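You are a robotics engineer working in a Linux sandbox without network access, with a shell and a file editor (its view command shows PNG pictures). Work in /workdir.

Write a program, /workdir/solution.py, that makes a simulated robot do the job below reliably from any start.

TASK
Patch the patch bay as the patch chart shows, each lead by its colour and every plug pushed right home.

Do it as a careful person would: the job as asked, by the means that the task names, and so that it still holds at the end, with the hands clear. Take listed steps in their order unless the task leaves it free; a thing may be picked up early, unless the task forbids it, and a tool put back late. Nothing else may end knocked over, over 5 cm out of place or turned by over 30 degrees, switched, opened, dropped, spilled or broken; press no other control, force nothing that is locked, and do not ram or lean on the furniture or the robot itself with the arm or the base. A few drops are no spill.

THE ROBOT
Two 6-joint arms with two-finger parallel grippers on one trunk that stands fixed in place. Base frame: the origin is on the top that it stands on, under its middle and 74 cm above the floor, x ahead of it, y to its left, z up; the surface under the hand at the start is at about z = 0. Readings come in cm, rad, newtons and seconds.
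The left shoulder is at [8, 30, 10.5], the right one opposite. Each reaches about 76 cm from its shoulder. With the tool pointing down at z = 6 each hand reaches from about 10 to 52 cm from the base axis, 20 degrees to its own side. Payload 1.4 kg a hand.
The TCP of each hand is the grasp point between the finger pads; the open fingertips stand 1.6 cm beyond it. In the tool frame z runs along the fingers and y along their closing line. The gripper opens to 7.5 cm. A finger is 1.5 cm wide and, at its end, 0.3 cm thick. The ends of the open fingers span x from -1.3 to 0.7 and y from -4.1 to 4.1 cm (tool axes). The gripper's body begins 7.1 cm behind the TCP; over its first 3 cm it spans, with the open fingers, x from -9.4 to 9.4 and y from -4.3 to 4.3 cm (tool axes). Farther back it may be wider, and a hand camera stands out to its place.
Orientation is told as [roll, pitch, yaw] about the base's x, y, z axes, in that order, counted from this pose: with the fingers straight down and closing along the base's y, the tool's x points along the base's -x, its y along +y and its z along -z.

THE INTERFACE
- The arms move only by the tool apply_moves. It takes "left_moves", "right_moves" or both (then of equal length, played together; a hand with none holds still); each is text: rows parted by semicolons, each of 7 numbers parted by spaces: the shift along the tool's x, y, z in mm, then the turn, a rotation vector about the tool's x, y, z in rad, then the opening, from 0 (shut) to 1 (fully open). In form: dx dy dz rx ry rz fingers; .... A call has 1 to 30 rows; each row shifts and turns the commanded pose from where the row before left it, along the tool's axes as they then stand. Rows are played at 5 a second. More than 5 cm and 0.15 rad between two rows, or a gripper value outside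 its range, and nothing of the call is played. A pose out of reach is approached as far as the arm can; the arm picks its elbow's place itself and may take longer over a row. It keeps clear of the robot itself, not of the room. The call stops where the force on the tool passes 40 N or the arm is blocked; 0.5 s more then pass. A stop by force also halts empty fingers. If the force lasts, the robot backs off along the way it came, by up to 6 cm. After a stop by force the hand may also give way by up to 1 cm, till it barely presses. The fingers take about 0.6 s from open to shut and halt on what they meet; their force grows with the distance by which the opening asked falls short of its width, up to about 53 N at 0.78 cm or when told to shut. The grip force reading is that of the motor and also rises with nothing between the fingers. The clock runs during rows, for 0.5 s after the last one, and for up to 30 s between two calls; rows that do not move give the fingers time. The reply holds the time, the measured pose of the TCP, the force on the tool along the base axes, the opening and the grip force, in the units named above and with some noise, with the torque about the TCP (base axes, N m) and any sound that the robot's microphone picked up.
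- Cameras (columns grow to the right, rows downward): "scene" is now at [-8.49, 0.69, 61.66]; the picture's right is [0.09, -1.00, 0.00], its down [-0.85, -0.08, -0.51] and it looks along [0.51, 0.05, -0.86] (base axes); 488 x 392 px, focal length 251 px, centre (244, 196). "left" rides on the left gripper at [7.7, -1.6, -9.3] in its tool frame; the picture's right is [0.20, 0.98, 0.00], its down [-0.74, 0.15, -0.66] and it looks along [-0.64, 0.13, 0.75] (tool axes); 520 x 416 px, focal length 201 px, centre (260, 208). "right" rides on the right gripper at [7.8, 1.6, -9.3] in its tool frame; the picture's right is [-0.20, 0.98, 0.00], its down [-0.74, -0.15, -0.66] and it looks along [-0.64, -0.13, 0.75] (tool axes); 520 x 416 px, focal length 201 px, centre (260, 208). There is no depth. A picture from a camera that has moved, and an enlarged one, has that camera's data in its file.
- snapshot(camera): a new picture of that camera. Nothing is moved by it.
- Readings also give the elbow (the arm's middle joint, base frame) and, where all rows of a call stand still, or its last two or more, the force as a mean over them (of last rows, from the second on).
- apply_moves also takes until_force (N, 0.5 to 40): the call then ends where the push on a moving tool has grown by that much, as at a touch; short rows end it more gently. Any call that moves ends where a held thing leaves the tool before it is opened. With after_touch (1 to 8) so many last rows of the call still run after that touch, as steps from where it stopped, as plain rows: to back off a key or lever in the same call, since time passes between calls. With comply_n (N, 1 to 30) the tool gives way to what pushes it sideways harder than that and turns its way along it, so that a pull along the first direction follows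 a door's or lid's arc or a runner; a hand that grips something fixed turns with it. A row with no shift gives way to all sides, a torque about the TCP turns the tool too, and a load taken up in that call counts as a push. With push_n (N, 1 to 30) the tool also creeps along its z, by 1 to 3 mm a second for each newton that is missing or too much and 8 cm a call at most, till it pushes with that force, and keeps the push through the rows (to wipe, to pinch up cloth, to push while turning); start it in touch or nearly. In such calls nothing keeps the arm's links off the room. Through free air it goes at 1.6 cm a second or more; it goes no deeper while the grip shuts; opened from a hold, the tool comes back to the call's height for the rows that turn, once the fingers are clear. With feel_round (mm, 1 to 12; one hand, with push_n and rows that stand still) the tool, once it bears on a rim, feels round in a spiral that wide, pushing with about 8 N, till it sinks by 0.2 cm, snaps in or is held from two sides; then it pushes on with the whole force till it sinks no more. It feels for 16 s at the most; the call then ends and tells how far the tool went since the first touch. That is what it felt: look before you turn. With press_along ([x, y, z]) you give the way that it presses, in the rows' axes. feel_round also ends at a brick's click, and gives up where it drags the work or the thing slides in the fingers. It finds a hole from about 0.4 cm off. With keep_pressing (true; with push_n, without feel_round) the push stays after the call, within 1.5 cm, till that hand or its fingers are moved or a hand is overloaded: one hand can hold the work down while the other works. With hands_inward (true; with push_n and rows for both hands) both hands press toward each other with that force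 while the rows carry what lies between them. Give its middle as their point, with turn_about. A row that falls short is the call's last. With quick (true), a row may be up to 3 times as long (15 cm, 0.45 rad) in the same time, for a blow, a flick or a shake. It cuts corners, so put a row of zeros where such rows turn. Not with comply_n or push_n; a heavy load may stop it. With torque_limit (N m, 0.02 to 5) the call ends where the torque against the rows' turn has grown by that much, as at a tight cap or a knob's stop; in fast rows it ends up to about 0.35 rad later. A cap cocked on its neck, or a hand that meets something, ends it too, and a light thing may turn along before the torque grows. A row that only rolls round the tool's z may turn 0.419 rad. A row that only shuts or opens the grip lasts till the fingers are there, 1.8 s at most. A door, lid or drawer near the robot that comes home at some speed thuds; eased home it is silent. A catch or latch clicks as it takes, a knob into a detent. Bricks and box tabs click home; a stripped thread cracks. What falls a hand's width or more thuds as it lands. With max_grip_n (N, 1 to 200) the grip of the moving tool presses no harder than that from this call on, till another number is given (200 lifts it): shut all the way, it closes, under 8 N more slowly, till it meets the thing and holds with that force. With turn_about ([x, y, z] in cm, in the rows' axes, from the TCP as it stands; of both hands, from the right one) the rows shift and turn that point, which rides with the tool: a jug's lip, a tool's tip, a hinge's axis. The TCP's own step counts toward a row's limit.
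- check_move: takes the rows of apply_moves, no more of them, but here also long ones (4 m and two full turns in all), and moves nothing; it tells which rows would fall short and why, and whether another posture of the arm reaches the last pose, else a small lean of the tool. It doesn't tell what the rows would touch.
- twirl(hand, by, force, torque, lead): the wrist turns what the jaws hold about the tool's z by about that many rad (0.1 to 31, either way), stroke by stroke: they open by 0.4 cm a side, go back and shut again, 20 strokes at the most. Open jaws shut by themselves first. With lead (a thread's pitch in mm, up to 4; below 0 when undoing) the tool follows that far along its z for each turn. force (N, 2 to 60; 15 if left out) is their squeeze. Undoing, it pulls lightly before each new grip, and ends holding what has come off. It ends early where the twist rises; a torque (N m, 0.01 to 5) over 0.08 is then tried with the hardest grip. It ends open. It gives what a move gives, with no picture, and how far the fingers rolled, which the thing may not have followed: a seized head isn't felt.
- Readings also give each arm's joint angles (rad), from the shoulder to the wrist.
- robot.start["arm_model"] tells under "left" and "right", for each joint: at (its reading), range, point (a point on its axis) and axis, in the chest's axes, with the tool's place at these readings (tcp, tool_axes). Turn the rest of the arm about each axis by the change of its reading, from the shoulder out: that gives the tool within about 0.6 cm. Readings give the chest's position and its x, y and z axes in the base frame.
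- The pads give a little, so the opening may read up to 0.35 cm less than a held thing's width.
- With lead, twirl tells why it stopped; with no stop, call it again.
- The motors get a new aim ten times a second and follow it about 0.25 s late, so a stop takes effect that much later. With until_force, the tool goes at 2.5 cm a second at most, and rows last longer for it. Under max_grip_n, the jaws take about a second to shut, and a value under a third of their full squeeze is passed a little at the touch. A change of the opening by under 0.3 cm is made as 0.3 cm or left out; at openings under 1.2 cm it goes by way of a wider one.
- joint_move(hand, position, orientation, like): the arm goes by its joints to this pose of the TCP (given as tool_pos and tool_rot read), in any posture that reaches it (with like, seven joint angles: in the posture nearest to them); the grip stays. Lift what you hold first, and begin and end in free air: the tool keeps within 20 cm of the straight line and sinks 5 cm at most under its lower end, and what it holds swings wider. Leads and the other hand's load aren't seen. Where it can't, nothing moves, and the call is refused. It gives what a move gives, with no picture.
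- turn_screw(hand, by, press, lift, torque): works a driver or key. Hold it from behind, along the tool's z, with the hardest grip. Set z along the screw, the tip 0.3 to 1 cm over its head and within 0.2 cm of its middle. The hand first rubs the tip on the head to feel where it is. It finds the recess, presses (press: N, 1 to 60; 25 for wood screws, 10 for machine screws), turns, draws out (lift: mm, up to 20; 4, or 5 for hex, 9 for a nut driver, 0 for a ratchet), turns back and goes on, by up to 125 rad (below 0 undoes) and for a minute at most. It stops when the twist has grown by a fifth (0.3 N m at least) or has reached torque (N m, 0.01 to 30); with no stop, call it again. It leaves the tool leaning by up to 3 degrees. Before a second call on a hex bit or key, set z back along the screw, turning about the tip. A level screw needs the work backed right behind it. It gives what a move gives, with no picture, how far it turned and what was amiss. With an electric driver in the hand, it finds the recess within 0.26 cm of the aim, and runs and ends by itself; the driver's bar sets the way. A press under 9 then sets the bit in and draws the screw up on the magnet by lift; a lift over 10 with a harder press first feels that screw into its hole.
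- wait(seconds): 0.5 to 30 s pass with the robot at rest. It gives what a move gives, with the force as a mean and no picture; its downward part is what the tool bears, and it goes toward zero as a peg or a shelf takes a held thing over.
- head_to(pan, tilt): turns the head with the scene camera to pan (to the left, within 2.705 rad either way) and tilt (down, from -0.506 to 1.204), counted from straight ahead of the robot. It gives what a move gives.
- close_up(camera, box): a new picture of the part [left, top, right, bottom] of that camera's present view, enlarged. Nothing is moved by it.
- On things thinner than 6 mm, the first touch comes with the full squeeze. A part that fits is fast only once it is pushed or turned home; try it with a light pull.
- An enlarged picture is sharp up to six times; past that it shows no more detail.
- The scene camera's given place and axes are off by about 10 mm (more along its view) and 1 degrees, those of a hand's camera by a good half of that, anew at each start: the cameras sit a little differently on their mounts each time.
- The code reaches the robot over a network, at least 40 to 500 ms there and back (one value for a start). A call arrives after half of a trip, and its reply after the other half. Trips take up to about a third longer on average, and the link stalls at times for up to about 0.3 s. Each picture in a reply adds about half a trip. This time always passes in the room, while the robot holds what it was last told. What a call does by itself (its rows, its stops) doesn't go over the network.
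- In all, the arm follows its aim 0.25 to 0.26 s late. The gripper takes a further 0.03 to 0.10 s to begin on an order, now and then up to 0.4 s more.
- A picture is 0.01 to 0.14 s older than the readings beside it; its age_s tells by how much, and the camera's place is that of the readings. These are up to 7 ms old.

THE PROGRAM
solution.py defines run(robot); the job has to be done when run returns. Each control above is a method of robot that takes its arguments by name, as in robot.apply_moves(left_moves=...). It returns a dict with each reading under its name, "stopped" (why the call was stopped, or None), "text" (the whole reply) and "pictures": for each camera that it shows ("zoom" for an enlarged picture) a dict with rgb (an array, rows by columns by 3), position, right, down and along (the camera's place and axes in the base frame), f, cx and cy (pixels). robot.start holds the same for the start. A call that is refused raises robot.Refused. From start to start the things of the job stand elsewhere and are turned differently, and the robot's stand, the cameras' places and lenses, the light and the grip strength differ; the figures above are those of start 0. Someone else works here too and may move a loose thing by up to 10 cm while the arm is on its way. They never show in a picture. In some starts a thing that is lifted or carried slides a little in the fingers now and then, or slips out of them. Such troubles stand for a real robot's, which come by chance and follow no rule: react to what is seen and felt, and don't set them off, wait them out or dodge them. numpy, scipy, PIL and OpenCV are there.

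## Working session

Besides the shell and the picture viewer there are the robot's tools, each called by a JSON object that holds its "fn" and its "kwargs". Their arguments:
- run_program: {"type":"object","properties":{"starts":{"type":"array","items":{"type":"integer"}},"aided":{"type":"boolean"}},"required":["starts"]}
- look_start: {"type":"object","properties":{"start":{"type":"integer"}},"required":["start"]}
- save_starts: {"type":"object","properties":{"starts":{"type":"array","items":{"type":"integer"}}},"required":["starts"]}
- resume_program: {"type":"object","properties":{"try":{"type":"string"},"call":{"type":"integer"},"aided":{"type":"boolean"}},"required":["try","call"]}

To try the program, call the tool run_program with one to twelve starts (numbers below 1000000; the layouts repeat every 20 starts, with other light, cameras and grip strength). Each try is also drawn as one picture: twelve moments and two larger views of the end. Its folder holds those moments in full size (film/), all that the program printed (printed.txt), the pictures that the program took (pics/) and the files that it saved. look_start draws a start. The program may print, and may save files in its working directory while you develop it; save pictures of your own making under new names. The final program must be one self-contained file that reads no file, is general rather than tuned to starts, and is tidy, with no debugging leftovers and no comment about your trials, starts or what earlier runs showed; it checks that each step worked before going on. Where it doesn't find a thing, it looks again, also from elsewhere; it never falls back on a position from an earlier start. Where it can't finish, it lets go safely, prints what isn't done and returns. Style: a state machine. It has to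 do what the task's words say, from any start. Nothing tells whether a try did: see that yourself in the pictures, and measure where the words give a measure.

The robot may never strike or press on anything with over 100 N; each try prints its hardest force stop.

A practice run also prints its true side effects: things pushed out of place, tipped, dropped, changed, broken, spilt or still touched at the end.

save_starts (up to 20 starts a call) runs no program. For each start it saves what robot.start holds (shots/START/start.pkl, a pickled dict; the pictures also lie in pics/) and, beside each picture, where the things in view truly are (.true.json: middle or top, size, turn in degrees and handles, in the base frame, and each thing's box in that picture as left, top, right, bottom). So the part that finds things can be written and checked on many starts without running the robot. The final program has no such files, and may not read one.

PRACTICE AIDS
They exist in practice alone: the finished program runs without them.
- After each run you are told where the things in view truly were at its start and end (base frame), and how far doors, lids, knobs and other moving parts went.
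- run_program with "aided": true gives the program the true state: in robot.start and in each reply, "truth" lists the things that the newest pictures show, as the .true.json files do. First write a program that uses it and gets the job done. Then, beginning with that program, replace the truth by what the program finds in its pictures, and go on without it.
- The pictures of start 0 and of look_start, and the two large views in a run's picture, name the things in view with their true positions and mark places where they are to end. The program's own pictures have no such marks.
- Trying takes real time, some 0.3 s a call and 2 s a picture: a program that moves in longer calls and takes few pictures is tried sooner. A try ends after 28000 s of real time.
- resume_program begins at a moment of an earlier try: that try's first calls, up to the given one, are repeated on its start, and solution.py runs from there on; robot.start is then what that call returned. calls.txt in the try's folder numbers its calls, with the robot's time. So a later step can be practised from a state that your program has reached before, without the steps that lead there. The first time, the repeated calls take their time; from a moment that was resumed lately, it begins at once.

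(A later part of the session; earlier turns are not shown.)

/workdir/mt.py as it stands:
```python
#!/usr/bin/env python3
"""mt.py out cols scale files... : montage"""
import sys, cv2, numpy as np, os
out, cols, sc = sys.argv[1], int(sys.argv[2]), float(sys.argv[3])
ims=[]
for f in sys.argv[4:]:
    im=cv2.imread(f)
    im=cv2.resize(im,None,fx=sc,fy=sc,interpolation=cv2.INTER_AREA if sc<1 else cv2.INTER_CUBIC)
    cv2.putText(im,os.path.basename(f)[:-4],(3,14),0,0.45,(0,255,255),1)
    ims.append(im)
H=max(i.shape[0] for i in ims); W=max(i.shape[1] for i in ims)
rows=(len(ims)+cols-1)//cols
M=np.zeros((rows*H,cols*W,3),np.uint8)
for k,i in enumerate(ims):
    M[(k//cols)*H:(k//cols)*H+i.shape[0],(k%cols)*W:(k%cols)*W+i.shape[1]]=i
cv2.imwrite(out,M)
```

```bash
cd /workdir && sed -n 286,447p src/k_job.py
```

```text
    def search(self):
        """Looks for a plug with the hands' cameras, which also see behind the bay and under the leads."""
        for arm in self.arms.values():
            for x, y, yaw in LOOKOUTS:
                self.travel(arm, eased(arm.side, Pose(np.array([x, y * arm.side, 15.0]), tool_axes(yaw * arm.side, 0))))
                view = arm.look().placed(arm.pose)
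                self.room.loose = [(colour, plug) for colour, plug in self.room.loose if colour != self.colour]
                self.room.loose += [(self.colour, plug) for plug in lying_plugs(view, self.room, self.colour)[:2]]
                mark(view, 'search', [p for _, p in self.room.loose])  #DBG
                if self.choose([self.colour]):
                    self.park(self.taker)
                    return State.APPROACH
            self.park(arm)
        raise Setback(f'no {self.colour} plug is in view and within reach')

    # -- picking up

    def plan_grasp(self):
        """The grasp in the hand's own readings, which are off from the room by `bias`."""
        plug = self.plug._replace(centre=self.plug.centre - self.bias)
        for self.by_pin in (True, False) if self.by_pin and self.tether(self.giver) is None else (self.by_pin,):
            self.grasp = best_grasp(self.room, plug, [self.giver.side], self.by_pin, 0.0)
            if self.grasp is not None:
                note('grasp', self.by_pin, round(self.grasp.cost, 1), self.giver.hand, self.grasp.pose.p, self.grasp.pose.R[:, 2], self.grasp.gap, 'bias', self.bias)  #DBG
                return shifted(self.grasp.pose, self.bias)
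        raise Setback(f'the {self.colour} plug lies where the {self.giver.hand} hand cannot take it')

    def adopt_plug(self, seen):
        """Takes the hand's sight of the chosen plug for the last one; a small difference is put down to the readings."""
        bias = (self.bias + seen.centre - self.plug.centre) * [1, 1, 0]
        self.bias = bias if np.linalg.norm(bias) < 2.2 else np.zeros(3)
        self.room.loose = [(colour, plug) for colour, plug in self.room.loose if plug is not self.plug]
        self.plug = seen

    def approach(self):
        """Brings the hand over the plug, and follows the plug if it has been moved."""
        arm = self.giver
        arm.opening, self.bias = LOOKING_GAP / STROKE, np.zeros(3)
        for _ in range(3):
            pose = self.plan_grasp()
            hovers = [eased(arm.side, shifted(pose, pose.R @ [x, 0, z])) for x, z in ((-3.5, -7), (0, -7), (2, -7), (0, -11))]
            self.travel(arm, max(hovers, key=lambda hover: min(self.room.clearance(arm.side, hover, LOOKING_GAP), 1.5)))
            view, expected = arm.look().placed(arm.pose), self.plug
            found = [plug for plug in lying_plugs(view, self.room, self.colour, expected.centre, 13) if self.may_be(self.colour, plug)]
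            mark(view, 'hover', found, whole=True, colour=self.colour, guess=expected)  #DBG
            note('hover', [((p.centre - expected.centre).round(1).tolist(), round(bearing(p.axis)), round(p.score, 2)) for p in found])  #DBG
            if not any(flat_distance(plug.centre, expected.centre) < 3 for plug in found):
                found += filter(None, [sight_lying(arm, self.colour, expected)])
            if not found:
                break
            seen = max(found, key=lambda plug: plug.score - 0.1 * min(flat_distance(plug.centre, expected.centre), 4))
            stayed = flat_distance(seen.centre, expected.centre) < 3 and abs(seen.axis @ expected.axis) > 0.85
            self.adopt_plug(seen._replace(axis=np.sign(seen.axis @ expected.axis) * seen.axis) if stayed else seen)
            if stayed:
                return State.PICK
        raise Setback(f"the {self.colour} plug isn't where it was seen")

    def line_up(self):
        """Holds the hand just over the plug till a close look agrees with where it is; gives the grasp."""
        arm, pose = self.giver, self.plan_grasp()
        for _ in range(3):
            above = shifted(pose, -2.5 * pose.R[:, 2])
            if self.room.clearance(arm.side, shifted(above, -self.bias), LOOKING_GAP) < 0:
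                arm.opening = self.grasp.gap / STROKE
            if np.linalg.norm(rotvec(arm.pose.R.T @ pose.R)) > 0.6:
                self.travel(arm, eased(arm.side, shifted(above, 2 * UP)))
            arm.glide(above, 2.0)
            seen = sight_lying(arm, self.colour, self.plug)
            if seen is None:
                raise Setback(f"the {self.colour} plug isn't under the hand")
            self.adopt_plug(seen)
            pose = self.plan_grasp()
            if np.linalg.norm(pose.p - 2.5 * pose.R[:, 2] - arm.pose.p) < 1.8 and np.linalg.norm(rotvec(arm.pose.R.T @ pose.R)) < 0.3:
                break
        return pose

    def pinch(self, pose, inward):
        """Comes down to a grasp and shuts the fingers, `inward` cm farther from the plug's tip."""
        arm, ahead = self.giver, heading(bearing(self.plug.axis))
        arm.opening, goal = self.grasp.gap / STROKE, shifted(pose, -inward * ahead)
        near = shifted(goal, 1.8 * (UP if self.by_pin else -pose.R[:, 2]))
        arm.follow(steps(arm.pose, near, 0.6, 0.06) + steps(near, shifted(goal, -0.3 * UP), 0.6, 0.06), free=False)
        arm.grip(0)
        for _ in range(2):
            if self.by_pin and PIN_WIDTH[1] <= arm.gap < BARREL_WIDTH[1]:
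                # The fingers' slanted edges have met the barrel.
                arm.grip(self.grasp.gap)
                goal = shifted(goal, 0.55 * ahead)
                arm.follow([shifted(goal, 0.6 * UP), shifted(goal, 0.6 * UP), goal, shifted(goal, -0.3 * UP)], free=False)
                arm.grip(0)

    def pick(self):
        """Takes the plug by its pin, or by its barrel if it first has to be freed or laid elsewhere."""
        arm = self.giver
        for miss in range(2):
            if miss:
                arm.grip(LOOKING_GAP)
            pose = self.line_up()
            self.pinch(pose, self.by_pin * (0.5 * miss + 0.4 * (self.plug.axis[2] < -0.15)))
            if arm.gap > PIN_WIDTH[0]:
                break
        width = PIN_WIDTH if self.by_pin else BARREL_WIDTH
        self.check_grip(arm, width)
        arm.load, self.sides[self.colour] = within(self.plug, pose), arm.side
        self.back_off(arm, 2.2 * UP - 0.5 * pose.R[:, 2])
        self.check_grip(arm, width)
        if self.by_pin:
            self.strikes = 0
            return self.onward()
        return State.FREE if self.colour in self.catches else State.SHIFT

    def free(self):
        """Draws the lead out from under the bay. It is free once it follows the hand without holding it back."""
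        arm = self.giver
        path = way_out(self.room, arm.side, arm.pose, arm.load, self.catches[self.colour])
        arm.follow(path, free=False)
        held_back = np.linalg.norm(arm.pose.p - path[-1].p)
        note('free', self.catches[self.colour], path[0].p, path[-1].p, held_back)  #DBG
        arm.relax()
        self.check_grip(arm, BARREL_WIDTH)
        if held_back < 2 and np.linalg.norm(arm.pose.p - self.catches[self.colour]) > CABLE - 5:
            del self.catches[self.colour]
        return State.SHIFT

    def shift(self):
        """Lays the giver's plug where its pin can be taken."""
        self.lay_down(self.giver)
        self.setbacks[self.colour] += 0.5
        return State.SURVEY

    # -- handing over

    def offer(self):
        """Trails the lead to the front, from under any other, and stands its plug up between the hands."""
        arm, tether = self.giver, self.tether(self.giver)
        self.check_grip(arm, PIN_WIDTH)
        if not self.is_parked(self.taker):
            self.travel(self.taker, ready(self.taker.side))
        end = self.end if tether is None else tether
        way = meeting(self.room, arm.side, arm.load, end, tether is not None, -arm.side * self.discord)
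        note('meeting', way.give.p, way.yaws[0])  #DBG
        x, y, z = arm.pose.p
        front = eased(arm.side, Pose(np.array([min(x, way.give.p[0]), np.clip(y, -20, 20), z]), arm.pose.R))
        if (tether is None and flat_distance(front.p, arm.pose.p) > 3 and leeway(joints_for(arm.side, front)) > 0.04
                and self.room.clearance(arm.side, front, arm.gap, arm.load) > 1):
            self.travel(arm, front)
        self.travel(arm, way.give)
        self.check_grip(arm, PIN_WIDTH)
        if np.linalg.norm(arm.pose.p - way.give.p) > 2 and tether is None:
            self.catches[self.colour] = self.room.catch(self.plug)[0]
            return State.SHIFT
        self.meeting, self.end = way, way.give.p
        return State.TAKE

    def close_in(self, yaw, gap):
        """Shuts the taker's fingers round the offered barrel. Gives the plug in its axes, or None after backing off."""
        taker, offered = self.taker, placed(self.giver.load, self.giver.pose)
        plug = offered._replace(centre=offered.centre + taker.side * self.discord)
        goal = planned = barrel_hold(plug, yaw)
        taker.opening = 1.0
        self.travel(taker, stand_off(planned, 5))
        for look, distance in enumerate((2.2, 0, 0, 0, 0)):
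```

```bash
cd /workdir && rm -f v/a.png; cd runs/040_start106 && ls | grep -E "^m1(1|2)" | grep jpg | tr '\n' ' '; python ../../mt.py ../../v/a.png 4 0.62 m111_*.jpg m112_*.jpg m113_*.jpg m114_*.jpg m115_*.jpg m116_*.jpg m117_*.jpg m118_*.jpg m121_*.jpg m122_*.jpg m125_*.jpg m127_*.jpg
```

```text
m110_held.jpg m111_jack.jpg m112_jack.jpg m113_jack.jpg m114_held.jpg m115_jack.jpg m116_jack.jpg m117_jack.jpg m118_held.jpg m119_jack.jpg m120_jack.jpg m121_jack.jpg m122_jack.jpg m123_held.jpg m124_jack.jpg m125_jack.jpg m126_jack.jpg m127_jack.jpg m128_held.jpg m129_jack.jpg 
```

```bash
cd /workdir && cat src/h_eyes.py | sed -n '/^class Held/,$p'
```

```text
class Held:
    """The plug in the hand that plugs it in, in that tool's axes, as its camera shows it."""

    def __init__(self, arm, colour, plug):
        self.arm, self.colour, self.plug, self.views = arm, colour, plug, []

    @property
    def root(self):
        return self.plug.centre + BARREL_HALF * self.plug.axis

    @property
    def tip(self):
        return self.plug.centre + TIP * self.plug.axis

    def follow(self, view):
        """Finds the barrel's front again, which may have moved in the fingers. Tells whether it shows."""
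        like = view.likeness(self.colour, upright=True)
        guesses = [self.plug._replace(centre=self.plug.centre + d * self.plug.axis) for d in (0, -0.5, 0.5, -1.0, 1.0)]
        fits = [fit_plug(view, like, guesses[0], (0.3, 0.03), (0.25, 0.12, 0.08), True)]
        if fits[0].score < 0.72:
            fits += [fit_plug(view, like, guess, (0.4, 0.08), held=True) for guess in guesses]
        fit = max(fits, key=lambda plug: plug.score)
        if fit.score < 0.4:
            mark(view, 'lost', [fit], guess=self.plug, colour=self.colour); note('follow lost', fit.score)  #DBG
            return False
        shift = fit.centre + BARREL_HALF * fit.axis - self.root
        moved = np.linalg.norm(np.cross(shift, unit(self.root - view.eye))) > 0.08
        note('follow', round(fit.score, 2), shift, 'MOVED' * int(moved))  #DBG
        if moved:
            self.plug, self.views = fit, []
        return True

    def measure(self):
        """Looks closely at the plug while its tip is in free air. It may have swung between the pads."""
        if not 0.9 < self.arm.gap < 1.6:
            raise Setback(f'the {self.colour} plug has left the fingers')
        view = self.arm.look([self.root - self.plug.axis, self.root + PIN_LENGTH * HELD_AXES[-1]], 0.9)
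        if not self.follow(view):
            return
        self.views.append(view)
        like = view.likeness(self.colour, upright=True)
        barrels = fit_leans(view, like, self.plug, HELD_AXES, True)
        least = max(barrel.score for barrel in barrels) - 0.17
        fits = [(barrel.score, aim_at_tip(self.views, barrel, 0.035)) for barrel in barrels if barrel.score > least]
        plug = max(fits, key=lambda fit: 1.5 * fit[0] + fit[1].score - 0.2 * np.linalg.norm(fit[1].axis - self.plug.axis))[1]
        self.plug = aim_at_tip(self.views, fit_plug(view, like, plug, (0.5, 0.003), (0.08,), True), 0.03)
        mark(view, 'held', [self.plug], colour=self.colour)  #DBG
        note('held', self.plug.centre, np.degrees([np.arctan2(*self.plug.axis[[0, 2]]), self.plug.axis[1]]), 'tip', self.tip, round(self.plug.score, 2), [round(100 * p.score) for p in barrels])  #DBG


class Target:
    """A jack as the plugging hand's camera shows it.

    The hand is turned a few degrees from its readings; `skew` is that turn, found by the level panel.
    """

    def __init__(self, arm, room, print_, jack):
        self.arm, self.room, self.print_, self.jack = arm, room, print_, jack
        self.panel, self.skew = room.bay, np.eye(3)

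    @property
    def mouth(self):
        return self.panel.p + self.panel.R @ JACKS[self.jack]

    @property
    def hand(self):
        pose = self.arm.pose
        return Pose(pose.p, self.skew @ pose.R)

    def offset(self, point):
        """Where a point of the tool is, from the jack's mouth."""
        return self.hand.p + self.hand.R @ point - self.mouth

    def depth(self, plug):
        """How deep a held plug is in the jack, by where the camera's line to the barrel's rim passes over it."""
        eye = self.offset(self.arm.lens.eye + self.arm.mount)
        rim = self.offset(plug.centre + BARREL_HALF * plug.axis) + BARREL_RADIUS * heading(bearing(eye))
        return PIN_LENGTH - eye[2] + (eye[2] - rim[2]) * (np.hypot(*eye[:2]) - BARREL_RADIUS) / flat_distance(rim, eye)

    def pose(self, plug, yaw, height, aside=0.0):
        """The pose to ask of the arm for the plug's tip to stand at that height over the jack."""
        pose = over_jack(self.panel, self.jack, plug, yaw, height)
        return Pose(pose.p + aside, self.skew.T @ pose.R)

    def adopt(self, panel, hand):
        upright = turn_onto(panel.R[:, 2], UP)
        self.skew = upright @ self.skew
        self.panel = Pose(hand.p + upright @ (panel.p - hand.p), upright @ panel.R)

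    def search(self):
        """Finds the panel in the whole picture, though the bay may have been moved. Tells whether it did."""
        def merit(fit):
            return fit[1] + 2.5 * ends_seen(view, fit[0]) + (flat_distance(fit[0].p, self.panel.p) < 2.8)

        hand, patches = self.hand, JACK_PATCHES + LABEL_PATCHES
        view = self.arm.look().placed(hand)
        found = [fit_panel(view, self.print_, patches, self.panel, (1, 0.05))]
        for reach, yaws in ((3, (-4, 0, 4)), (13, range(-20, 21, 5))):
            turns = [turn(np.radians(angles)) for angles in itertools.product((-4, 0, 4), (-4, 0, 4), yaws)]
            poses = [Pose(hand.p + Q @ (self.panel.p - hand.p), Q @ self.panel.R) for Q in turns]
            found.append(locate_panel(view, self.print_, poses, reach, (1.0, 0.06)))
            best = max(found, key=lambda fit: fit[1])[0]
            found += [fit_panel(view, self.print_, patches, shifted(best, y * best.R[:, 1]), (1, 0.03)) for y in (-8, -4, 4, 8)]
            found.sort(key=merit, reverse=True)
            panel, worth = found[0]
            rival = max([merit(fit) for fit in found if flat_distance(fit[0].p, panel.p) > 2], default=0)
            note('search', reach, round(worth, 1), round(merit(found[0]), 1), round(rival, 1), panel.p - self.panel.p, np.degrees(rotvec(panel.R @ self.panel.R.T)))  #DBG
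            if worth > 3.2 and merit(found[0]) > max(rival + 1.5, 7):
                mark(view, 'panel', panel=panel)  #DBG
                self.adopt(panel, hand)
                return True
        mark(view, 'nopanel', panel=panel)  #DBG
        return False

    def look(self, held=None):
        """A look at the jack and a plug at it. Tells whether the panel is about where it was thought to be."""
        hand = self.hand
        inward = self.panel.p + self.panel.R @ (JACKS[self.jack] * [0, 0.7, 0])
        spots = (np.array([self.mouth, inward]) - hand.p) @ hand.R
        close = self.arm.look([*spots, HOLD + HELD.axis], 3.0)
        if held is not None:
            held.follow(close)
        patches = JACK_PATCHES + LABEL_PATCHES
        fits = [fit_panel(close.placed(hand), self.print_, patches, self.panel, (0.5, 0.015))]
        if fits[0][1] < 4:
            fits.append(fit_panel(self.arm.look().placed(hand), self.print_, patches, self.panel, (0.5, 0.015)))
        panel, worth = max(fits, key=lambda fit: fit[1])
        shift = np.linalg.norm(panel.p + panel.R @ JACKS[self.jack] - self.mouth)
        found = worth > 1.3 and shift < 0.25 + 0.3 * worth
        if found:
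            self.adopt(panel, hand)
        mark(close.placed(self.hand), 'jack', [placed(held.plug, self.hand)] if held else [], self.panel, self.mouth, colour=held and held.colour)  #DBG
        note('jack', found, round(worth, 1), round(shift, 2), *(('tip', self.offset(held.tip), 'root', self.offset(held.root)) if held else ()), 'skew', np.degrees(rotvec(self.skew)))  #DBG
        return found
```

View /workdir/v/a.png

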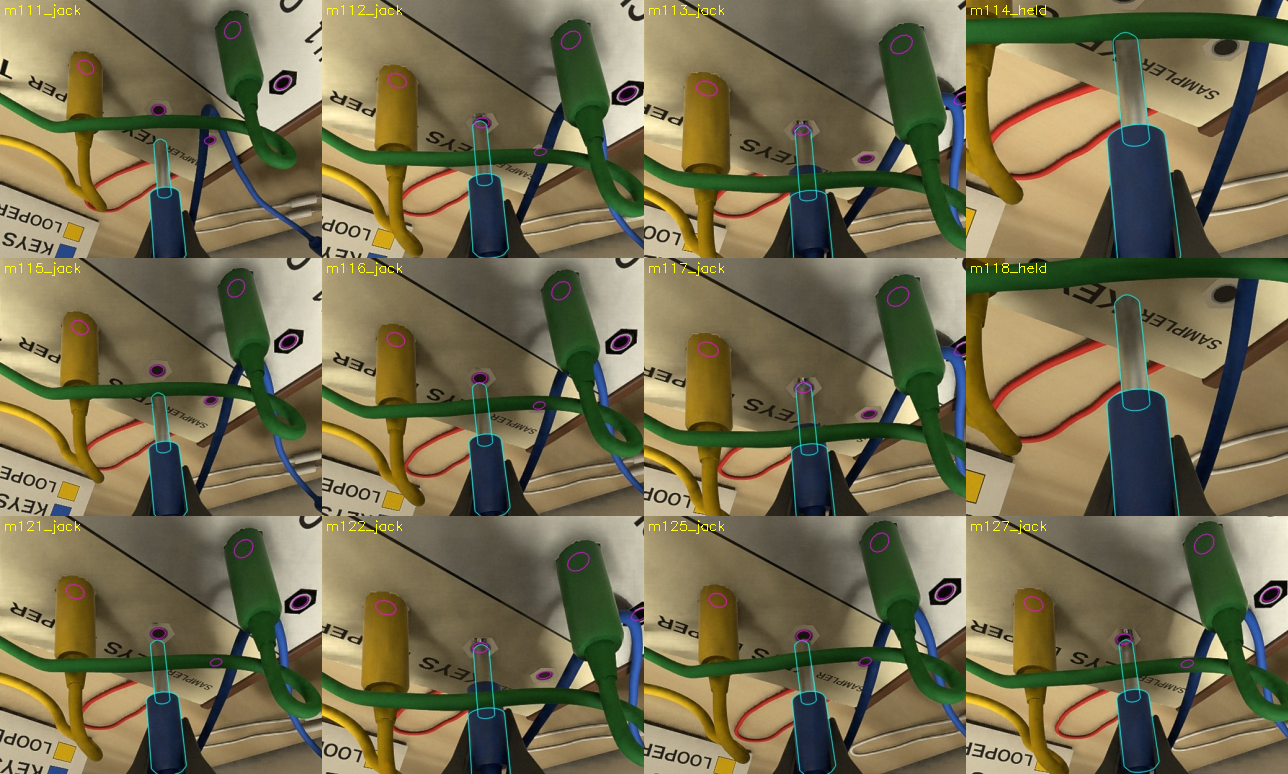

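```bash
cd /workdir && cat src/c_plug.py; sed -n '/def likeness/,/^    def [a-z]*(/p' src/b_view.py
```

```text
# ---------------------------------------------------------------- plugs

def plug_scores(view, like, centres, axes, apart):
    """How well the picture shows a plug at each centre (rows) with each axis (columns).

    `apart` is how far a background of the plug's own colour counts against it.
    """
    sight = unit(centres - view.eye)[:, None]
    across = np.cross(axes[None], sight)
    sine = np.maximum(np.linalg.norm(across, axis=-1, keepdims=True), 0.3)
    across = across / sine
    rim = BARREL_RADIUS * np.sqrt(1 - np.minimum(sine, 1) ** 2) / sine

    def pixels(along, side, beyond=0):
        along, side = (x.ravel() for x in np.meshgrid(along, side))
        along = along + np.sign(along) * beyond
        return view.project(centres[:, None, None] + along[..., None] * axes[None, :, None]
                            + side[:, None] * across[:, :, None])

    def edge(inner, outer):
        step = np.linalg.norm(sample(view.logs, inner) - sample(view.logs, outer), axis=-1)
        return (sample(like, inner) * ramp(step, 0.08, 0.35)).mean(axis=-1)

    body = np.linspace(-1.3, 1.3, 5)
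    filled = sample(like, pixels(body, [-0.3, 0, 0.3])).mean(axis=-1)
    sides = [edge(pixels(body, [0.5 * s]), pixels(body, [0.92 * s])) for s in (-1, 1)]
    ends = edge(pixels([-1.35, 1.35], [-0.45, 0.45]), pixels([-1.9, 1.9], [-0.55, 0.55], 0.6 * rim))
    cable = sample(like, pixels([-2.0, -2.4, -2.8], [0], rim)).mean(axis=-1)
    pin = [2.2, 2.7, 3.2, 3.7]
    metal = sample(view.logs, pixels(pin, [-0.15, 0.15], 0.6 * rim))
    beside = sample(view.logs, pixels(pin, [-0.6, 0.6], 0.6 * rim))
    stands_out = ramp(np.linalg.norm(metal - beside, axis=-1), 0.1, 0.5).mean(axis=-1)
    coloured = sample(like, pixels(pin, [-0.15, 0, 0.15], rim)).mean(axis=-1)
    barrel = filled * (0.3 * (sides[0] + sides[1]) + 0.2 * np.minimum(*sides) + 0.2 * ends)
    ahead, behind = (sample(like, pixels([s], np.linspace(-1.2, 1.2, 9), rim)).max(axis=-1) for s in (5.5, -5.5))
    around = [sample(like, pixels(body, [-1.15, 1.15])).mean(axis=-1),
              sample(like, pixels([-2.4, -2.9], [-0.6, 0.6], rim)).mean(axis=-1)]
    alone = (1 - apart * around[0]) * (1 - apart * around[1])
    return barrel * alone * (0.55 + 0.2 * cable + 0.17 * stands_out - 0.2 * coloured + 0.08 * (behind - ahead))


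def find_plugs(view, colour, point, normal, axes, allowed, least=0.4, apart=0.7):
    """Plugs whose barrels lie in a plane, best first. `allowed` tells where to look in it."""
    like = view.likeness(colour)
    scale = view.f / np.linalg.norm(point - view.eye)
    width = max(2, int(0.5 * scale))
    solid = (cv2.blur(like, (width, width)) > 0.7) & (apart * cv2.blur(like, (7 * width, 7 * width)) < 0.5)
    stride = max(1, int(0.14 * scale))
    uv = np.argwhere(solid[::stride, ::stride])[:, ::-1] * stride
    centres = view.on_plane(uv, point, normal)
    centres = centres[allowed(centres) & ((centres - view.eye) @ view.axes[2] > 0)]
    if not len(centres):
        return []
    scores = np.vstack([plug_scores(view, like, centres[i:i + 200], axes, apart)
                        for i in range(0, len(centres), 200)])
    found = []
    for i in np.argsort(-scores.max(axis=1)):
        if scores[i].max() < least:
            break
        if all(np.linalg.norm(centres[i] - other.centre) > 1.3 + abs(unit(centres[i] - other.centre) @ other.axis)
               for other in found):
            found.append(Plug(centres[i], axes[scores[i].argmax()], float(scores[i].max())))
    return found


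def outline(view, profile, centre, axis):
    """Corners and outward normals of a round part's convex outline in a picture."""
    a = unit(np.cross(axis, centre - view.eye))
    angles = np.linspace(0, 2 * np.pi, 32, endpoint=False)[:, None]
    ring = np.cos(angles) * a + np.sin(angles) * np.cross(axis, a)
    uv = view.project(np.vstack([centre + along * axis + radius * ring for along, radius in profile]))
    corners = uv[cv2.convexHull(uv.astype(np.float32), returnPoints=False).ravel()]
    edges = unit(np.roll(corners, -1, axis=0) - corners)
    normals = edges[:, ::-1] * [1, -1]
    return corners, normals * np.sign(np.sum(normals * (corners - corners.mean(axis=0))))


def outline_points(view, profile, centre, axis, count):
    """Evenly spaced points of that outline, with their normals."""
    corners, normals = outline(view, profile, centre, axis)
    sides = np.roll(corners, -1, axis=0) - corners
    lengths = np.linalg.norm(sides, axis=1)
    ends = np.cumsum(lengths)
    places = np.linspace(0, ends[-1], count, endpoint=False)
    side = np.searchsorted(ends, places, side='right')
    return corners[side] + (places - ends[side] + lengths[side])[:, None] * unit(sides)[side], normals[side]


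def barrel_edges(view, like, plug, reach, held):
    """The barrel's edge in a picture, within `reach` cm of the plug's outline, and how much of it was sought."""
    points, normals = outline_points(view, BARREL, plug.centre, plug.axis, 260 if held else 130)
    scale = view.f / np.linalg.norm(plug.centre - view.eye)
    front = view.project(plug.centre + BARREL_HALF * plug.axis)
    ahead = unit(front - view.project(plug.centre))
    # The rim of the shaded rear face doesn't stand out, and fingers hide the sides of a held barrel.
    sought = (normals @ ahead > -0.5) | (plug.axis @ unit(plug.centre - view.eye) < 0.25)
    if held:
        sought &= (front - points) @ ahead < 0.6 * scale
    points, normals = points[sought], normals[sought]
    offsets = np.arange(-reach * scale - 1, reach * scale + 1.01, 0.5)
    lines = points[:, None] + offsets[:, None] * normals[:, None]
    smooth = cv2.GaussianBlur(view.rgb, (0, 0), 1.0)
    near, far = normals[:, None], max(2.5, 0.1 * scale) * normals[:, None]
    slope = np.linalg.norm(sample(smooth, lines + near) - sample(smooth, lines - near), axis=-1)
    step = np.linalg.norm(sample(view.logs, lines + far) - sample(view.logs, lines - far), axis=-1)
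    inside = sample(like, lines - far)
    worth = inside * ramp(step, 0.08, 0.3) * (1.1 - sample(like, lines + far))
    worth = cv2.GaussianBlur(worth.astype(np.float32), (0, 0), 3.0, sigmaY=0.6)
    merit = slope * worth * np.exp(-0.5 * (offsets / (reach * scale + 1)) ** 2)
    peak = (slope[:, 1:-1] >= slope[:, :-2]) & (slope[:, 1:-1] > slope[:, 2:])
    best = 1 + np.argmax(merit[:, 1:-1] * peak, axis=1)
    rows = np.arange(len(points))
    before, at, after = (slope[rows, best + k] for k in (-1, 0, 1))
    fine = np.clip(0.25 * (before - after) / np.minimum(before - 2 * at + after, -1e-6), -0.5, 0.5)
    good = peak[rows, best - 1] & (inside[rows, best] > 0.4) & (step[rows, best] > 0.12)
    edges = points + (offsets[best] + fine)[:, None] * normals
    return edges[good & np.all((edges > 3) & (edges < view.size - 4), axis=1)], len(points)


def fit_plug(view, like, guess, doubt, reaches=(0.4, 0.25, 0.12, 0.08), held=False):
    """Fits the barrel's outline. `doubt` is the guess's error in cm and rad.

    The score is the share of the outline that the picture bears out.
    """
    scale = view.f / np.linalg.norm(guess.centre - view.eye)
    a = unit(np.cross(guess.axis, guess.centre - view.eye))
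    tilts = np.array([a, np.cross(guess.axis, a)])

    def plug(x, score=0.0):
        return Plug(guess.centre + x[:3], unit(guess.axis + x[3:] @ tilts), score)

    def misses(x, points):
        corners, normals = outline(view, BARREL, *plug(x)[:2])
        return np.max(points @ normals.T - np.sum(corners * normals, axis=1), axis=1) / scale

    def residuals(x, points, noise):
        return np.r_[0.4 * np.arctan(misses(x, points) / noise), x[:3] / doubt[0], x[3:] / doubt[1]]

    x = np.zeros(5)
    for reach in reaches:
        points, sought = barrel_edges(view, like, plug(x), reach, held)
        if len(points) < 20:
            return plug(x)
        x = least_squares(residuals, x, args=(points, reach / 4), x_scale=[1, 1, 1, 0.3, 0.3], max_nfev=25).x
    return plug(x, float(np.sum(np.exp(-(misses(x, points) / 0.028) ** 2)) / sought))


def fit_leans(view, like, plug, axes, held=False):
    """Fits of the barrel's outline with each of these axes. The curve of its rims tells which lean is right."""
    pivot = BARREL_HALF * held
    return [fit_plug(view, like, Plug(plug.centre + pivot * (plug.axis - axis), axis, 0.0), (0.6, 0.003), (0.3, 0.15, 0.08), held)
            for axis in axes]


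def tip_worths(view, root, axes, swings):
    """How well a picture shows the pin's end for each axis from its root (rows), shifted sideways (columns)."""
    smooth = cv2.GaussianBlur(view.grey, (0, 0), 1.0)
    middle = axes[len(axes) // 2]
    tip = view.project(root + PIN_LENGTH * middle)
    scale = view.f / np.linalg.norm(root + PIN_LENGTH * middle - view.eye)
    ahead = unit(tip - view.project(root))
    shifts = (view.project(root + PIN_LENGTH * (middle + swings)) - tip)[:, None]

    def edges(points, normals):
        reach = max(1.5, 0.03 * scale) * normals
        step = sample(smooth, points + shifts + reach) - sample(smooth, points + shifts - reach)
        return np.maximum(np.tanh(step / 0.12), 0.6 * np.tanh(-step / 0.25)).mean(axis=1)

    worths = []
    for axis in axes:
        points, normals = outline_points(view, PIN, root - BARREL_HALF * axis, axis, 150)
        short = ((points @ ahead).max() - points @ ahead) / scale
        end, side = normals @ ahead > 0.35, (np.abs(normals @ ahead) < 0.35) & (short < 0.8)
        worths.append(0.6 * edges(points[end], normals[end]) + 0.4 * edges(points[side], normals[side])
                      - 0.3 * edges(points[side] + 0.8 * scale * ahead, normals[side]))
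    return np.array(worths)


def aim_at_tip(views, plug, spread):
    """The plug with its axis through the pin's tip, and how clearly pictures from one place show that tip.

    The barrel's outline tells only roughly how the plug leans toward the camera; the pin's length does it well.
    """
    root = plug.centre + BARREL_HALF * plug.axis
    aside = unit(np.cross(plug.axis, root - views[-1].eye))
    leans = np.linspace(-2.5 * spread, 2.5 * spread, 61)
    axes = turn(leans[:, None] * aside) @ plug.axis
    swings = np.linspace(-spread, spread, 41)[:, None] * aside
    worths = np.mean([tip_worths(view, root, axes, swings) for view in views], axis=0)
    i, j = np.unravel_index(np.argmax(worths - 0.03 * (leans[:, None] / spread) ** 2), worths.shape)
    axis = unit(axes[i] + swings[j])
    return Plug(root - BARREL_HALF * axis, axis, float(worths[i, j]))


def contour_worths(view, like, logs, centres, axes, width):
    """How well a picture shows the sides, rims and tip of a plug at each pose, with edges `width` cm wide."""
    back = unit(view.eye - centres)
    facing = np.sum(back * axes, axis=1, keepdims=True)
    near = unit(back - facing * axes)
    frames = np.stack([axes, near, np.cross(axes, near)], axis=1)

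    def pixels(along, radius, degrees):
        along, angle = (x.ravel() for x in np.meshgrid(along, np.radians(degrees)))
        points = np.column_stack([along, radius * np.cos(angle), radius * np.sin(angle)])
        return view.project(centres[:, None] + points @ frames)

    def edge(points, further):
        normals = unit(further - points)[..., ::-1] * [1, -1] * width * scale
        step = np.linalg.norm(sample(logs, points + normals) - sample(logs, points - normals), axis=-1)
        return np.tanh(step / 0.25).mean(axis=1)

    def sides(along, radius):
        return edge(pixels(along, radius, [-87, 87]), pixels(along + 0.1, radius, [-87, 87]))

    def rim(along, radius, degrees):
        degrees = np.r_[degrees, np.negative(degrees)]
        return edge(pixels([along], radius, degrees), pixels([along], radius, degrees + 3))

    scale = view.f / np.linalg.norm(centres[0] - view.eye)
    face, body = ramp(facing[:, 0], -0.05, 0.05), np.linspace(-1.2, 1.3, 8)
    tip = rim(TIP - 0.05, 0.26, [135, 165]) * face + rim(TIP - 0.05, 0.26, [15, 45]) * (1 - face)
    colour = ramp(sample(like, pixels(body[1::2], BARREL_RADIUS, [-45, 0, 45])).mean(axis=1), 0, 0.7)
    return colour * (0.33 * sides(body, BARREL_RADIUS) + 0.15 * sides(np.linspace(2.4, TIP - 0.3, 6), PIN_RADIUS)
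                     + 0.13 * rim(BARREL_HALF, BARREL_RADIUS, [10, 30, 50, 70]) + 0.12 * tip
                     + 0.12 * rim(BARREL_HALF, BARREL_RADIUS, np.where(face[0] > 0.5, [105, 120, 135, 145], [20, 40, 60, 80]))
                     + 0.15 * rim(0.09 - BARREL_HALF, 0.62, np.where(face[0] > 0.5, [25, 40, 55, 70], [110, 125, 140, 155])))


def match_plug(view, like, guess, unlikely):
    """The pose near a guess whose contours fit best, by drawing poses round the best ones so far.

    `unlikely` gives a cost for centres and axes.
    """
    sight = unit(guess.centre - view.eye)
    aside = unit(np.cross(guess.axis, sight))
    shifts = np.array([0.15 * aside, 0.3 * np.cross(sight, aside), 0.6 * sight])
    tilts = np.array([0.08 * aside, 0.2 * np.cross(guess.axis, aside)])
    scale = view.f / np.linalg.norm(guess.centre - view.eye)
    random, mean, spread = np.random.default_rng(0), np.zeros(5), np.eye(5)
    for width in (0.16, 0.12, 0.09, 0.07, 0.05, 0.04):
        logs = cv2.GaussianBlur(view.logs, (0, 0), 0.5 * width * scale)
        for _ in range(2):
            draws = np.vstack([mean, random.multivariate_normal(mean, spread, 300)])
            centres, axes = guess.centre + draws[:, :3] @ shifts, unit(guess.axis + draws[:, 3:] @ tilts)
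            worths = contour_worths(view, like, logs, centres, axes, width) - unlikely(centres, axes)
            best = np.argsort(-worths)[:30]
            mean, spread = draws[best].mean(axis=0), 1.5 * np.cov(draws[best].T)
    return Plug(centres[best[0]], axes[best[0]], float(worths[best[0]]))
    def likeness(self, colour, upright=False):
        """How much each pixel looks like a lead of that colour, from 0 to 1."""
        c = chroma(self.logs)
        if colour == 'white' and upright:
            # The side of an upright plug is lit from the table and takes on its hue.
            return (ramp(np.linalg.norm(c - 0.7 * WOOD, axis=2), 0.3, 0.2) * ramp(self.grey, -1.25, -0.8)).astype(np.float32)
        if colour == 'white':
            # Shade is lit from the table, and makes both the wood and a white thing warmer.
            towards_grey = 1 - c @ WOOD / (WOOD @ WOOD) + 0.5 * np.clip(-self.grey, 0, 1.2)
            like = ramp(towards_grey, 0.3, 0.65) * ramp(np.linalg.norm(c, axis=2), 0.36, 0.24)
            around = cv2.blur(self.grey, (int(self.f / 5) + 1,) * 2)
            lit = np.maximum(ramp(self.grey, -1.15, -0.8), ramp(self.grey - around, -0.1, 0.15) * ramp(self.grey, -1.5, -1.1))
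            return (like * lit).astype(np.float32)
        hue = np.array(HUES[colour])
        along = c @ hue / (hue @ hue)
        across = np.abs(c @ [-hue[1], hue[0]]) / (hue @ hue)
        low = 0.4 if colour == 'yellow' else 0.3
        return (ramp(along, low, low + 0.22) * ramp(across / np.maximum(along, 0.1), 0.5, 0.3)).astype(np.float32)


def white_balance(picture):
    """The log colour of a grey as bright as the table, from a picture that shows the table."""
    view = View(picture)
    spots = np.mgrid[12:42:0.5, -36:36:0.5, 0:1].reshape(3, -1).T
    logs = sample(view.logs, view.project(spots[view.shows(spots)]))
    logs = logs[(np.linalg.norm(chroma(logs) - [0.2, -0.4], axis=1) < 0.22) & (logs[:, 1] > np.median(logs[:, 1]) - 0.3)]
    red, blue = np.median(chroma(logs), axis=0) - WOOD
    return np.median(logs[:, 1]) + np.array([red, 0, blue])
```

```bash
cd /workdir && awk '/===== AIM green/{c++} c==2' runs/040_start107/log.txt | grep -v "^follow\|held" | head -100 | cut -c1-125 | awk '/pic /{printf "%s ",$2; next} {print}' | grep -v "^wait" | sed 's/skew.*//; s/stops so.*//' | head -75
```

```text
===== AIM green (1 1) 711.00
  mv 715.1 l [35.57 -0.43 18.58] lag [ 0.08 -0.   -0.46] F [-4  4 -5] gap 1.25
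search 3 8.80 14.80 7.70 [-1.71 -0.85 -0.58] [-2.75  3.54  0.3 ]
144   mv 718.8 l [39.74 -5.33 18.17] lag [ 0.34 -0.45 -0.41] F [-6  6 -5] gap 1.25
===== ENTER green (0 4) 718.80
146 jack True 4.00 0.47 tip [0.67 0.11 7.11] root [ 0.42  0.35 10.09] 
  mv 722.2 l [39.77 -5.99 13.36] lag [-0.38  0.29 -0.84] F [-10  11  -7] gap 1.25
148 jack True 4.20 0.24 tip [ 0.57 -0.11  2.23] root [ 0.55 -0.1   5.23] 
  mv 725.3 l [39.56 -6.24 12.1 ] lag [-0.54  0.17  0.08] F [ 7 -5  3] gap 1.25
149 jack True 5.60 0.10 tip [ 0.39 -0.32  0.9 ] root [ 0.4  -0.29  3.9 ] 
  mv 727.9 l [39.22 -5.92 11.7 ] lag [-0.17 -0.13  0.55] F [ 6 -5  4] gap 1.25
150 jack True 5.00 0.10 tip [-0.12  0.    1.55] root [-0.05  0.06  4.55] 
  mv 730.5 l [39.26 -5.95 11.88] lag [-0.06 -0.11  0.12] F [-3  4 -2] gap 1.25
152 jack True 5.80 0.08 tip [-0.29  0.45  1.46] root [0.08 0.02 4.4 ] 
  mv 735.0 l [39.01 -5.67 11.79] lag [-0.1   0.03 -0.29] F [ 7 -8  3] gap 1.25
153 jack True 3.20 0.24 tip [-0.05  0.23  0.77] root [-0.15  0.26  3.77] 
  mv 737.7 l [39.16 -5.92 13.76] lag [ 0.16 -0.04 -0.87] F [-5  6 -3] gap 1.25
  mv 740.8 l [39.22 -6.06 11.05] lag [ 0.07  0.04 -0.66] F [ 4 -5  5] gap 1.25
155 jack True 5.10 0.26 tip [ 0.26 -0.48  0.91] root [ 0.22 -0.43  3.91] 
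  mv 743.3 l [39.14 -6.07 13.77] lag [ 0.09 -0.   -0.58] F [-5  6 -4] gap 1.25
157 jack True 4.80 0.08 tip [ 0.02 -0.17  2.64] root [-0.06 -0.23  5.63] 
  mv 746.5 l [39.19 -5.71 11.81] lag [ 0.11 -0.02  0.39] F [ 6 -5  2] gap 1.25
158 jack True 4.40 0.22 tip [-0.52  0.07  1.67] root [-0.38  0.09  4.66] 
  mv 749.1 l [39.47 -5.72 11.93] lag [-0.04 -0.11  0.76] F [ 3 -3  0] gap 1.25
160 jack True 7.00 0.23 tip [-0.15  0.54  1.39] root [0.22 0.24 4.36] 
  mv 753.5 l [39.11 -6.11 11.67] lag [-0.18  0.36 -0.07] F [ 3 -3  2] gap 1.25
161 jack True 4.10 0.11 tip [-0.04 -0.1   1.96] root [-0.03 -0.11  4.96] 
  mv 756.2 l [39.17 -5.99 11.69] lag [-0.03  0.14  0.55] F [ 6 -4  2] gap 1.25
163 jack True 4.10 0.09 tip [-0.13  0.09  1.94] root [-0.   -0.08  4.93] 
  mv 760.7 l [39.22 -5.96 10.88] lag [-0.05  0.26 -0.09] F [ 4 -4  4] gap 1.25
164 jack True 5.00 0.12 tip [ 0.24 -0.24 -0.01] root [ 0.02 -0.16  2.98] 
  mv 763.7 l [39.31 -5.77 12.83] lag [ 0.15 -0.1  -0.05] F [-5  5 -2] gap 1.25
  mv 767.2 l [39.13 -5.56 10.84] lag [-0.02  0.1  -1.2 ] F [ 4 -4  8] gap 1.25
166 jack True 3.60 0.10 tip [ 0.18 -0.16 -0.32] root [ 0.06 -0.06  2.67] 
  mv 769.9 l [38.99 -5.67 13.3 ] lag [ 0.17  0.08 -0.3 ] F [-6  6 -4] gap 1.25
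168 jack True 5.10 0.19 tip [ 0.06 -0.18  2.17] root [-0.06 -0.    5.16] 
  mv 773.1 l [37.75 -3.96 12.34] lag [ 0.    0.28 -0.17] F [ 5 -5  3] gap 1.25
169 jack True 6.60 0.37 tip [-1.59  1.52  1.16] root [-1.6   1.56  4.16] 
  mv 775.5 l [37.79 -3.42 11.8 ] lag [ 0.14  0.43 -0.84] F [ 0 -1  3] gap 1.25
170 jack True 6.50 0.12 tip [-1.69  2.15  0.68] root [-1.68  2.14  3.68] 
  mv 780.4 l [39.5  -5.5  11.89] lag [0.03 0.06 0.28] F [ 4 -5  2] gap 1.25
171 jack True 4.10 0.29 tip [0.56 0.01 1.29] root [ 0.51 -0.    4.29] 
  mv 782.4 l [39.07 -5.62 13.3 ] lag [-0.29 -0.13 -0.73] F [-3  3 -2] gap 1.25
173 jack True 4.50 0.22 tip [0.05 0.21 2.18] root [-0.06  0.21  5.18] 
  mv 785.7 l [39.19 -5.74 11.87] lag [ 0.07 -0.07 -0.91] F [0 0 0] gap 1.25
174 jack True 5.80 0.28 tip [-0.01 -0.33  1.16] root [ 0.07 -0.26  4.16] 
  mv 788.4 l [39.12 -5.49 12.61] lag [-0.13 -0.02  1.15] F [ 0  0 -2] gap 1.25
176 jack True 7.00 0.23 tip [-0.86  1.44  1.81] root [-0.19  0.47  4.57] 
  mv 794.0 l [38.76 -5.22 13.01] lag [-0.17  0.13  0.46] F [ 4 -2  1] gap 1.25
178 jack False 0.00 0.00 tip [-0.39  0.07  3.07] root [-0.24  0.26  6.07] 
  mv 799.7 l [31.99 -6.83 16.68] lag [ 0.01 -0.34  0.02] F [-2  8 -4] gap 1.25
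search 3 12.10 18.10 9.40 [1.28 0.5  0.22] [-1.27 -2.99 -1.  ]
180   mv 804.0 l [40.14 -4.92 17.4 ] lag [ 0.41 -0.11 -0.02] F [ 1 -2  2] gap 1.25
181 jack True 5.00 0.48 tip [-0.2   0.55  6.72] root [-0.25  0.48  9.71] 
  mv 807.0 l [40.41 -5.61 12.88] lag [-0.01  0.31  0.35] F [  7 -12   6] gap 1.25
  mv 810.4 l [40.75 -5.31 11.  ] lag [-0.24  0.37 -0.5 ] F [-1  1  1] gap 1.25
183 jack True 9.10 0.49 tip [ 0.51 -0.23  0.4 ] root [0.44 0.02 3.39] 
  mv 813.1 l [40.88 -5.28 13.42] lag [-0.16 -0.04  0.45] F [ 7 -6  5] gap 1.25
185 jack True 9.00 0.12 tip [ 0.89 -0.51  2.33] root [ 0.97 -0.04  5.3 ] 
  mv 816.8 l [39.89 -5.59 12.12] lag [-0.08 -0.05 -0.63] F [-6  6 -3] gap 1.25
186 jack True 4.40 0.22 tip [ 0.2  -0.11  1.23] root [ 0.13 -0.11  4.23] 
  mv 819.2 l [39.88 -5.55 12.63] lag [-0.02  0.16  0.82] F [ 6 -6  2] gap 1.25
188 jack True 4.40 0.19 tip [ 0.38 -0.38  1.68] root [ 0.   -0.28  4.65] 
  mv 823.2 l [40.09 -5.28 12.85] lag [ 0.15  0.02 -0.06] F [-3  4 -2] gap 1.25
190 jack True 8.90 0.12 tip [-0.02 -0.26  1.81] root [ 0.1  -0.03  4.8 ] 
  mv 828.1 l [39.94 -5.57 12.43] lag [-0.09  0.12 -1.03] F [ 3 -3  4] gap 1.25
191 jack True 4.40 0.10 tip [ 0.11 -0.08  1.35] root [ 0.1  -0.05  4.35] 
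  mv 830.5 l [39.91 -5.58 12.14] lag [-0.1   0.02  0.01] F [ 4 -4  3] gap 1.25
192 
```

```bash
cd /workdir && rm -f v/a.png; cd runs/040_start107 && python ../../mt.py ../../v/a.png 5 0.5 m148_*.jpg m149_*.jpg m150_*.jpg m152_*.jpg m153_*.jpg m155_*.jpg m157_*.jpg m158_*.jpg m160_*.jpg m161_*.jpg m164_*.jpg m166_*.jpg m171_*.jpg m174_*.jpg m176_*.jpg m183_*.jpg m186_*.jpg m190_*.jpg m191_*.jpg m214_*.jpg
```

```text
(no output)
```

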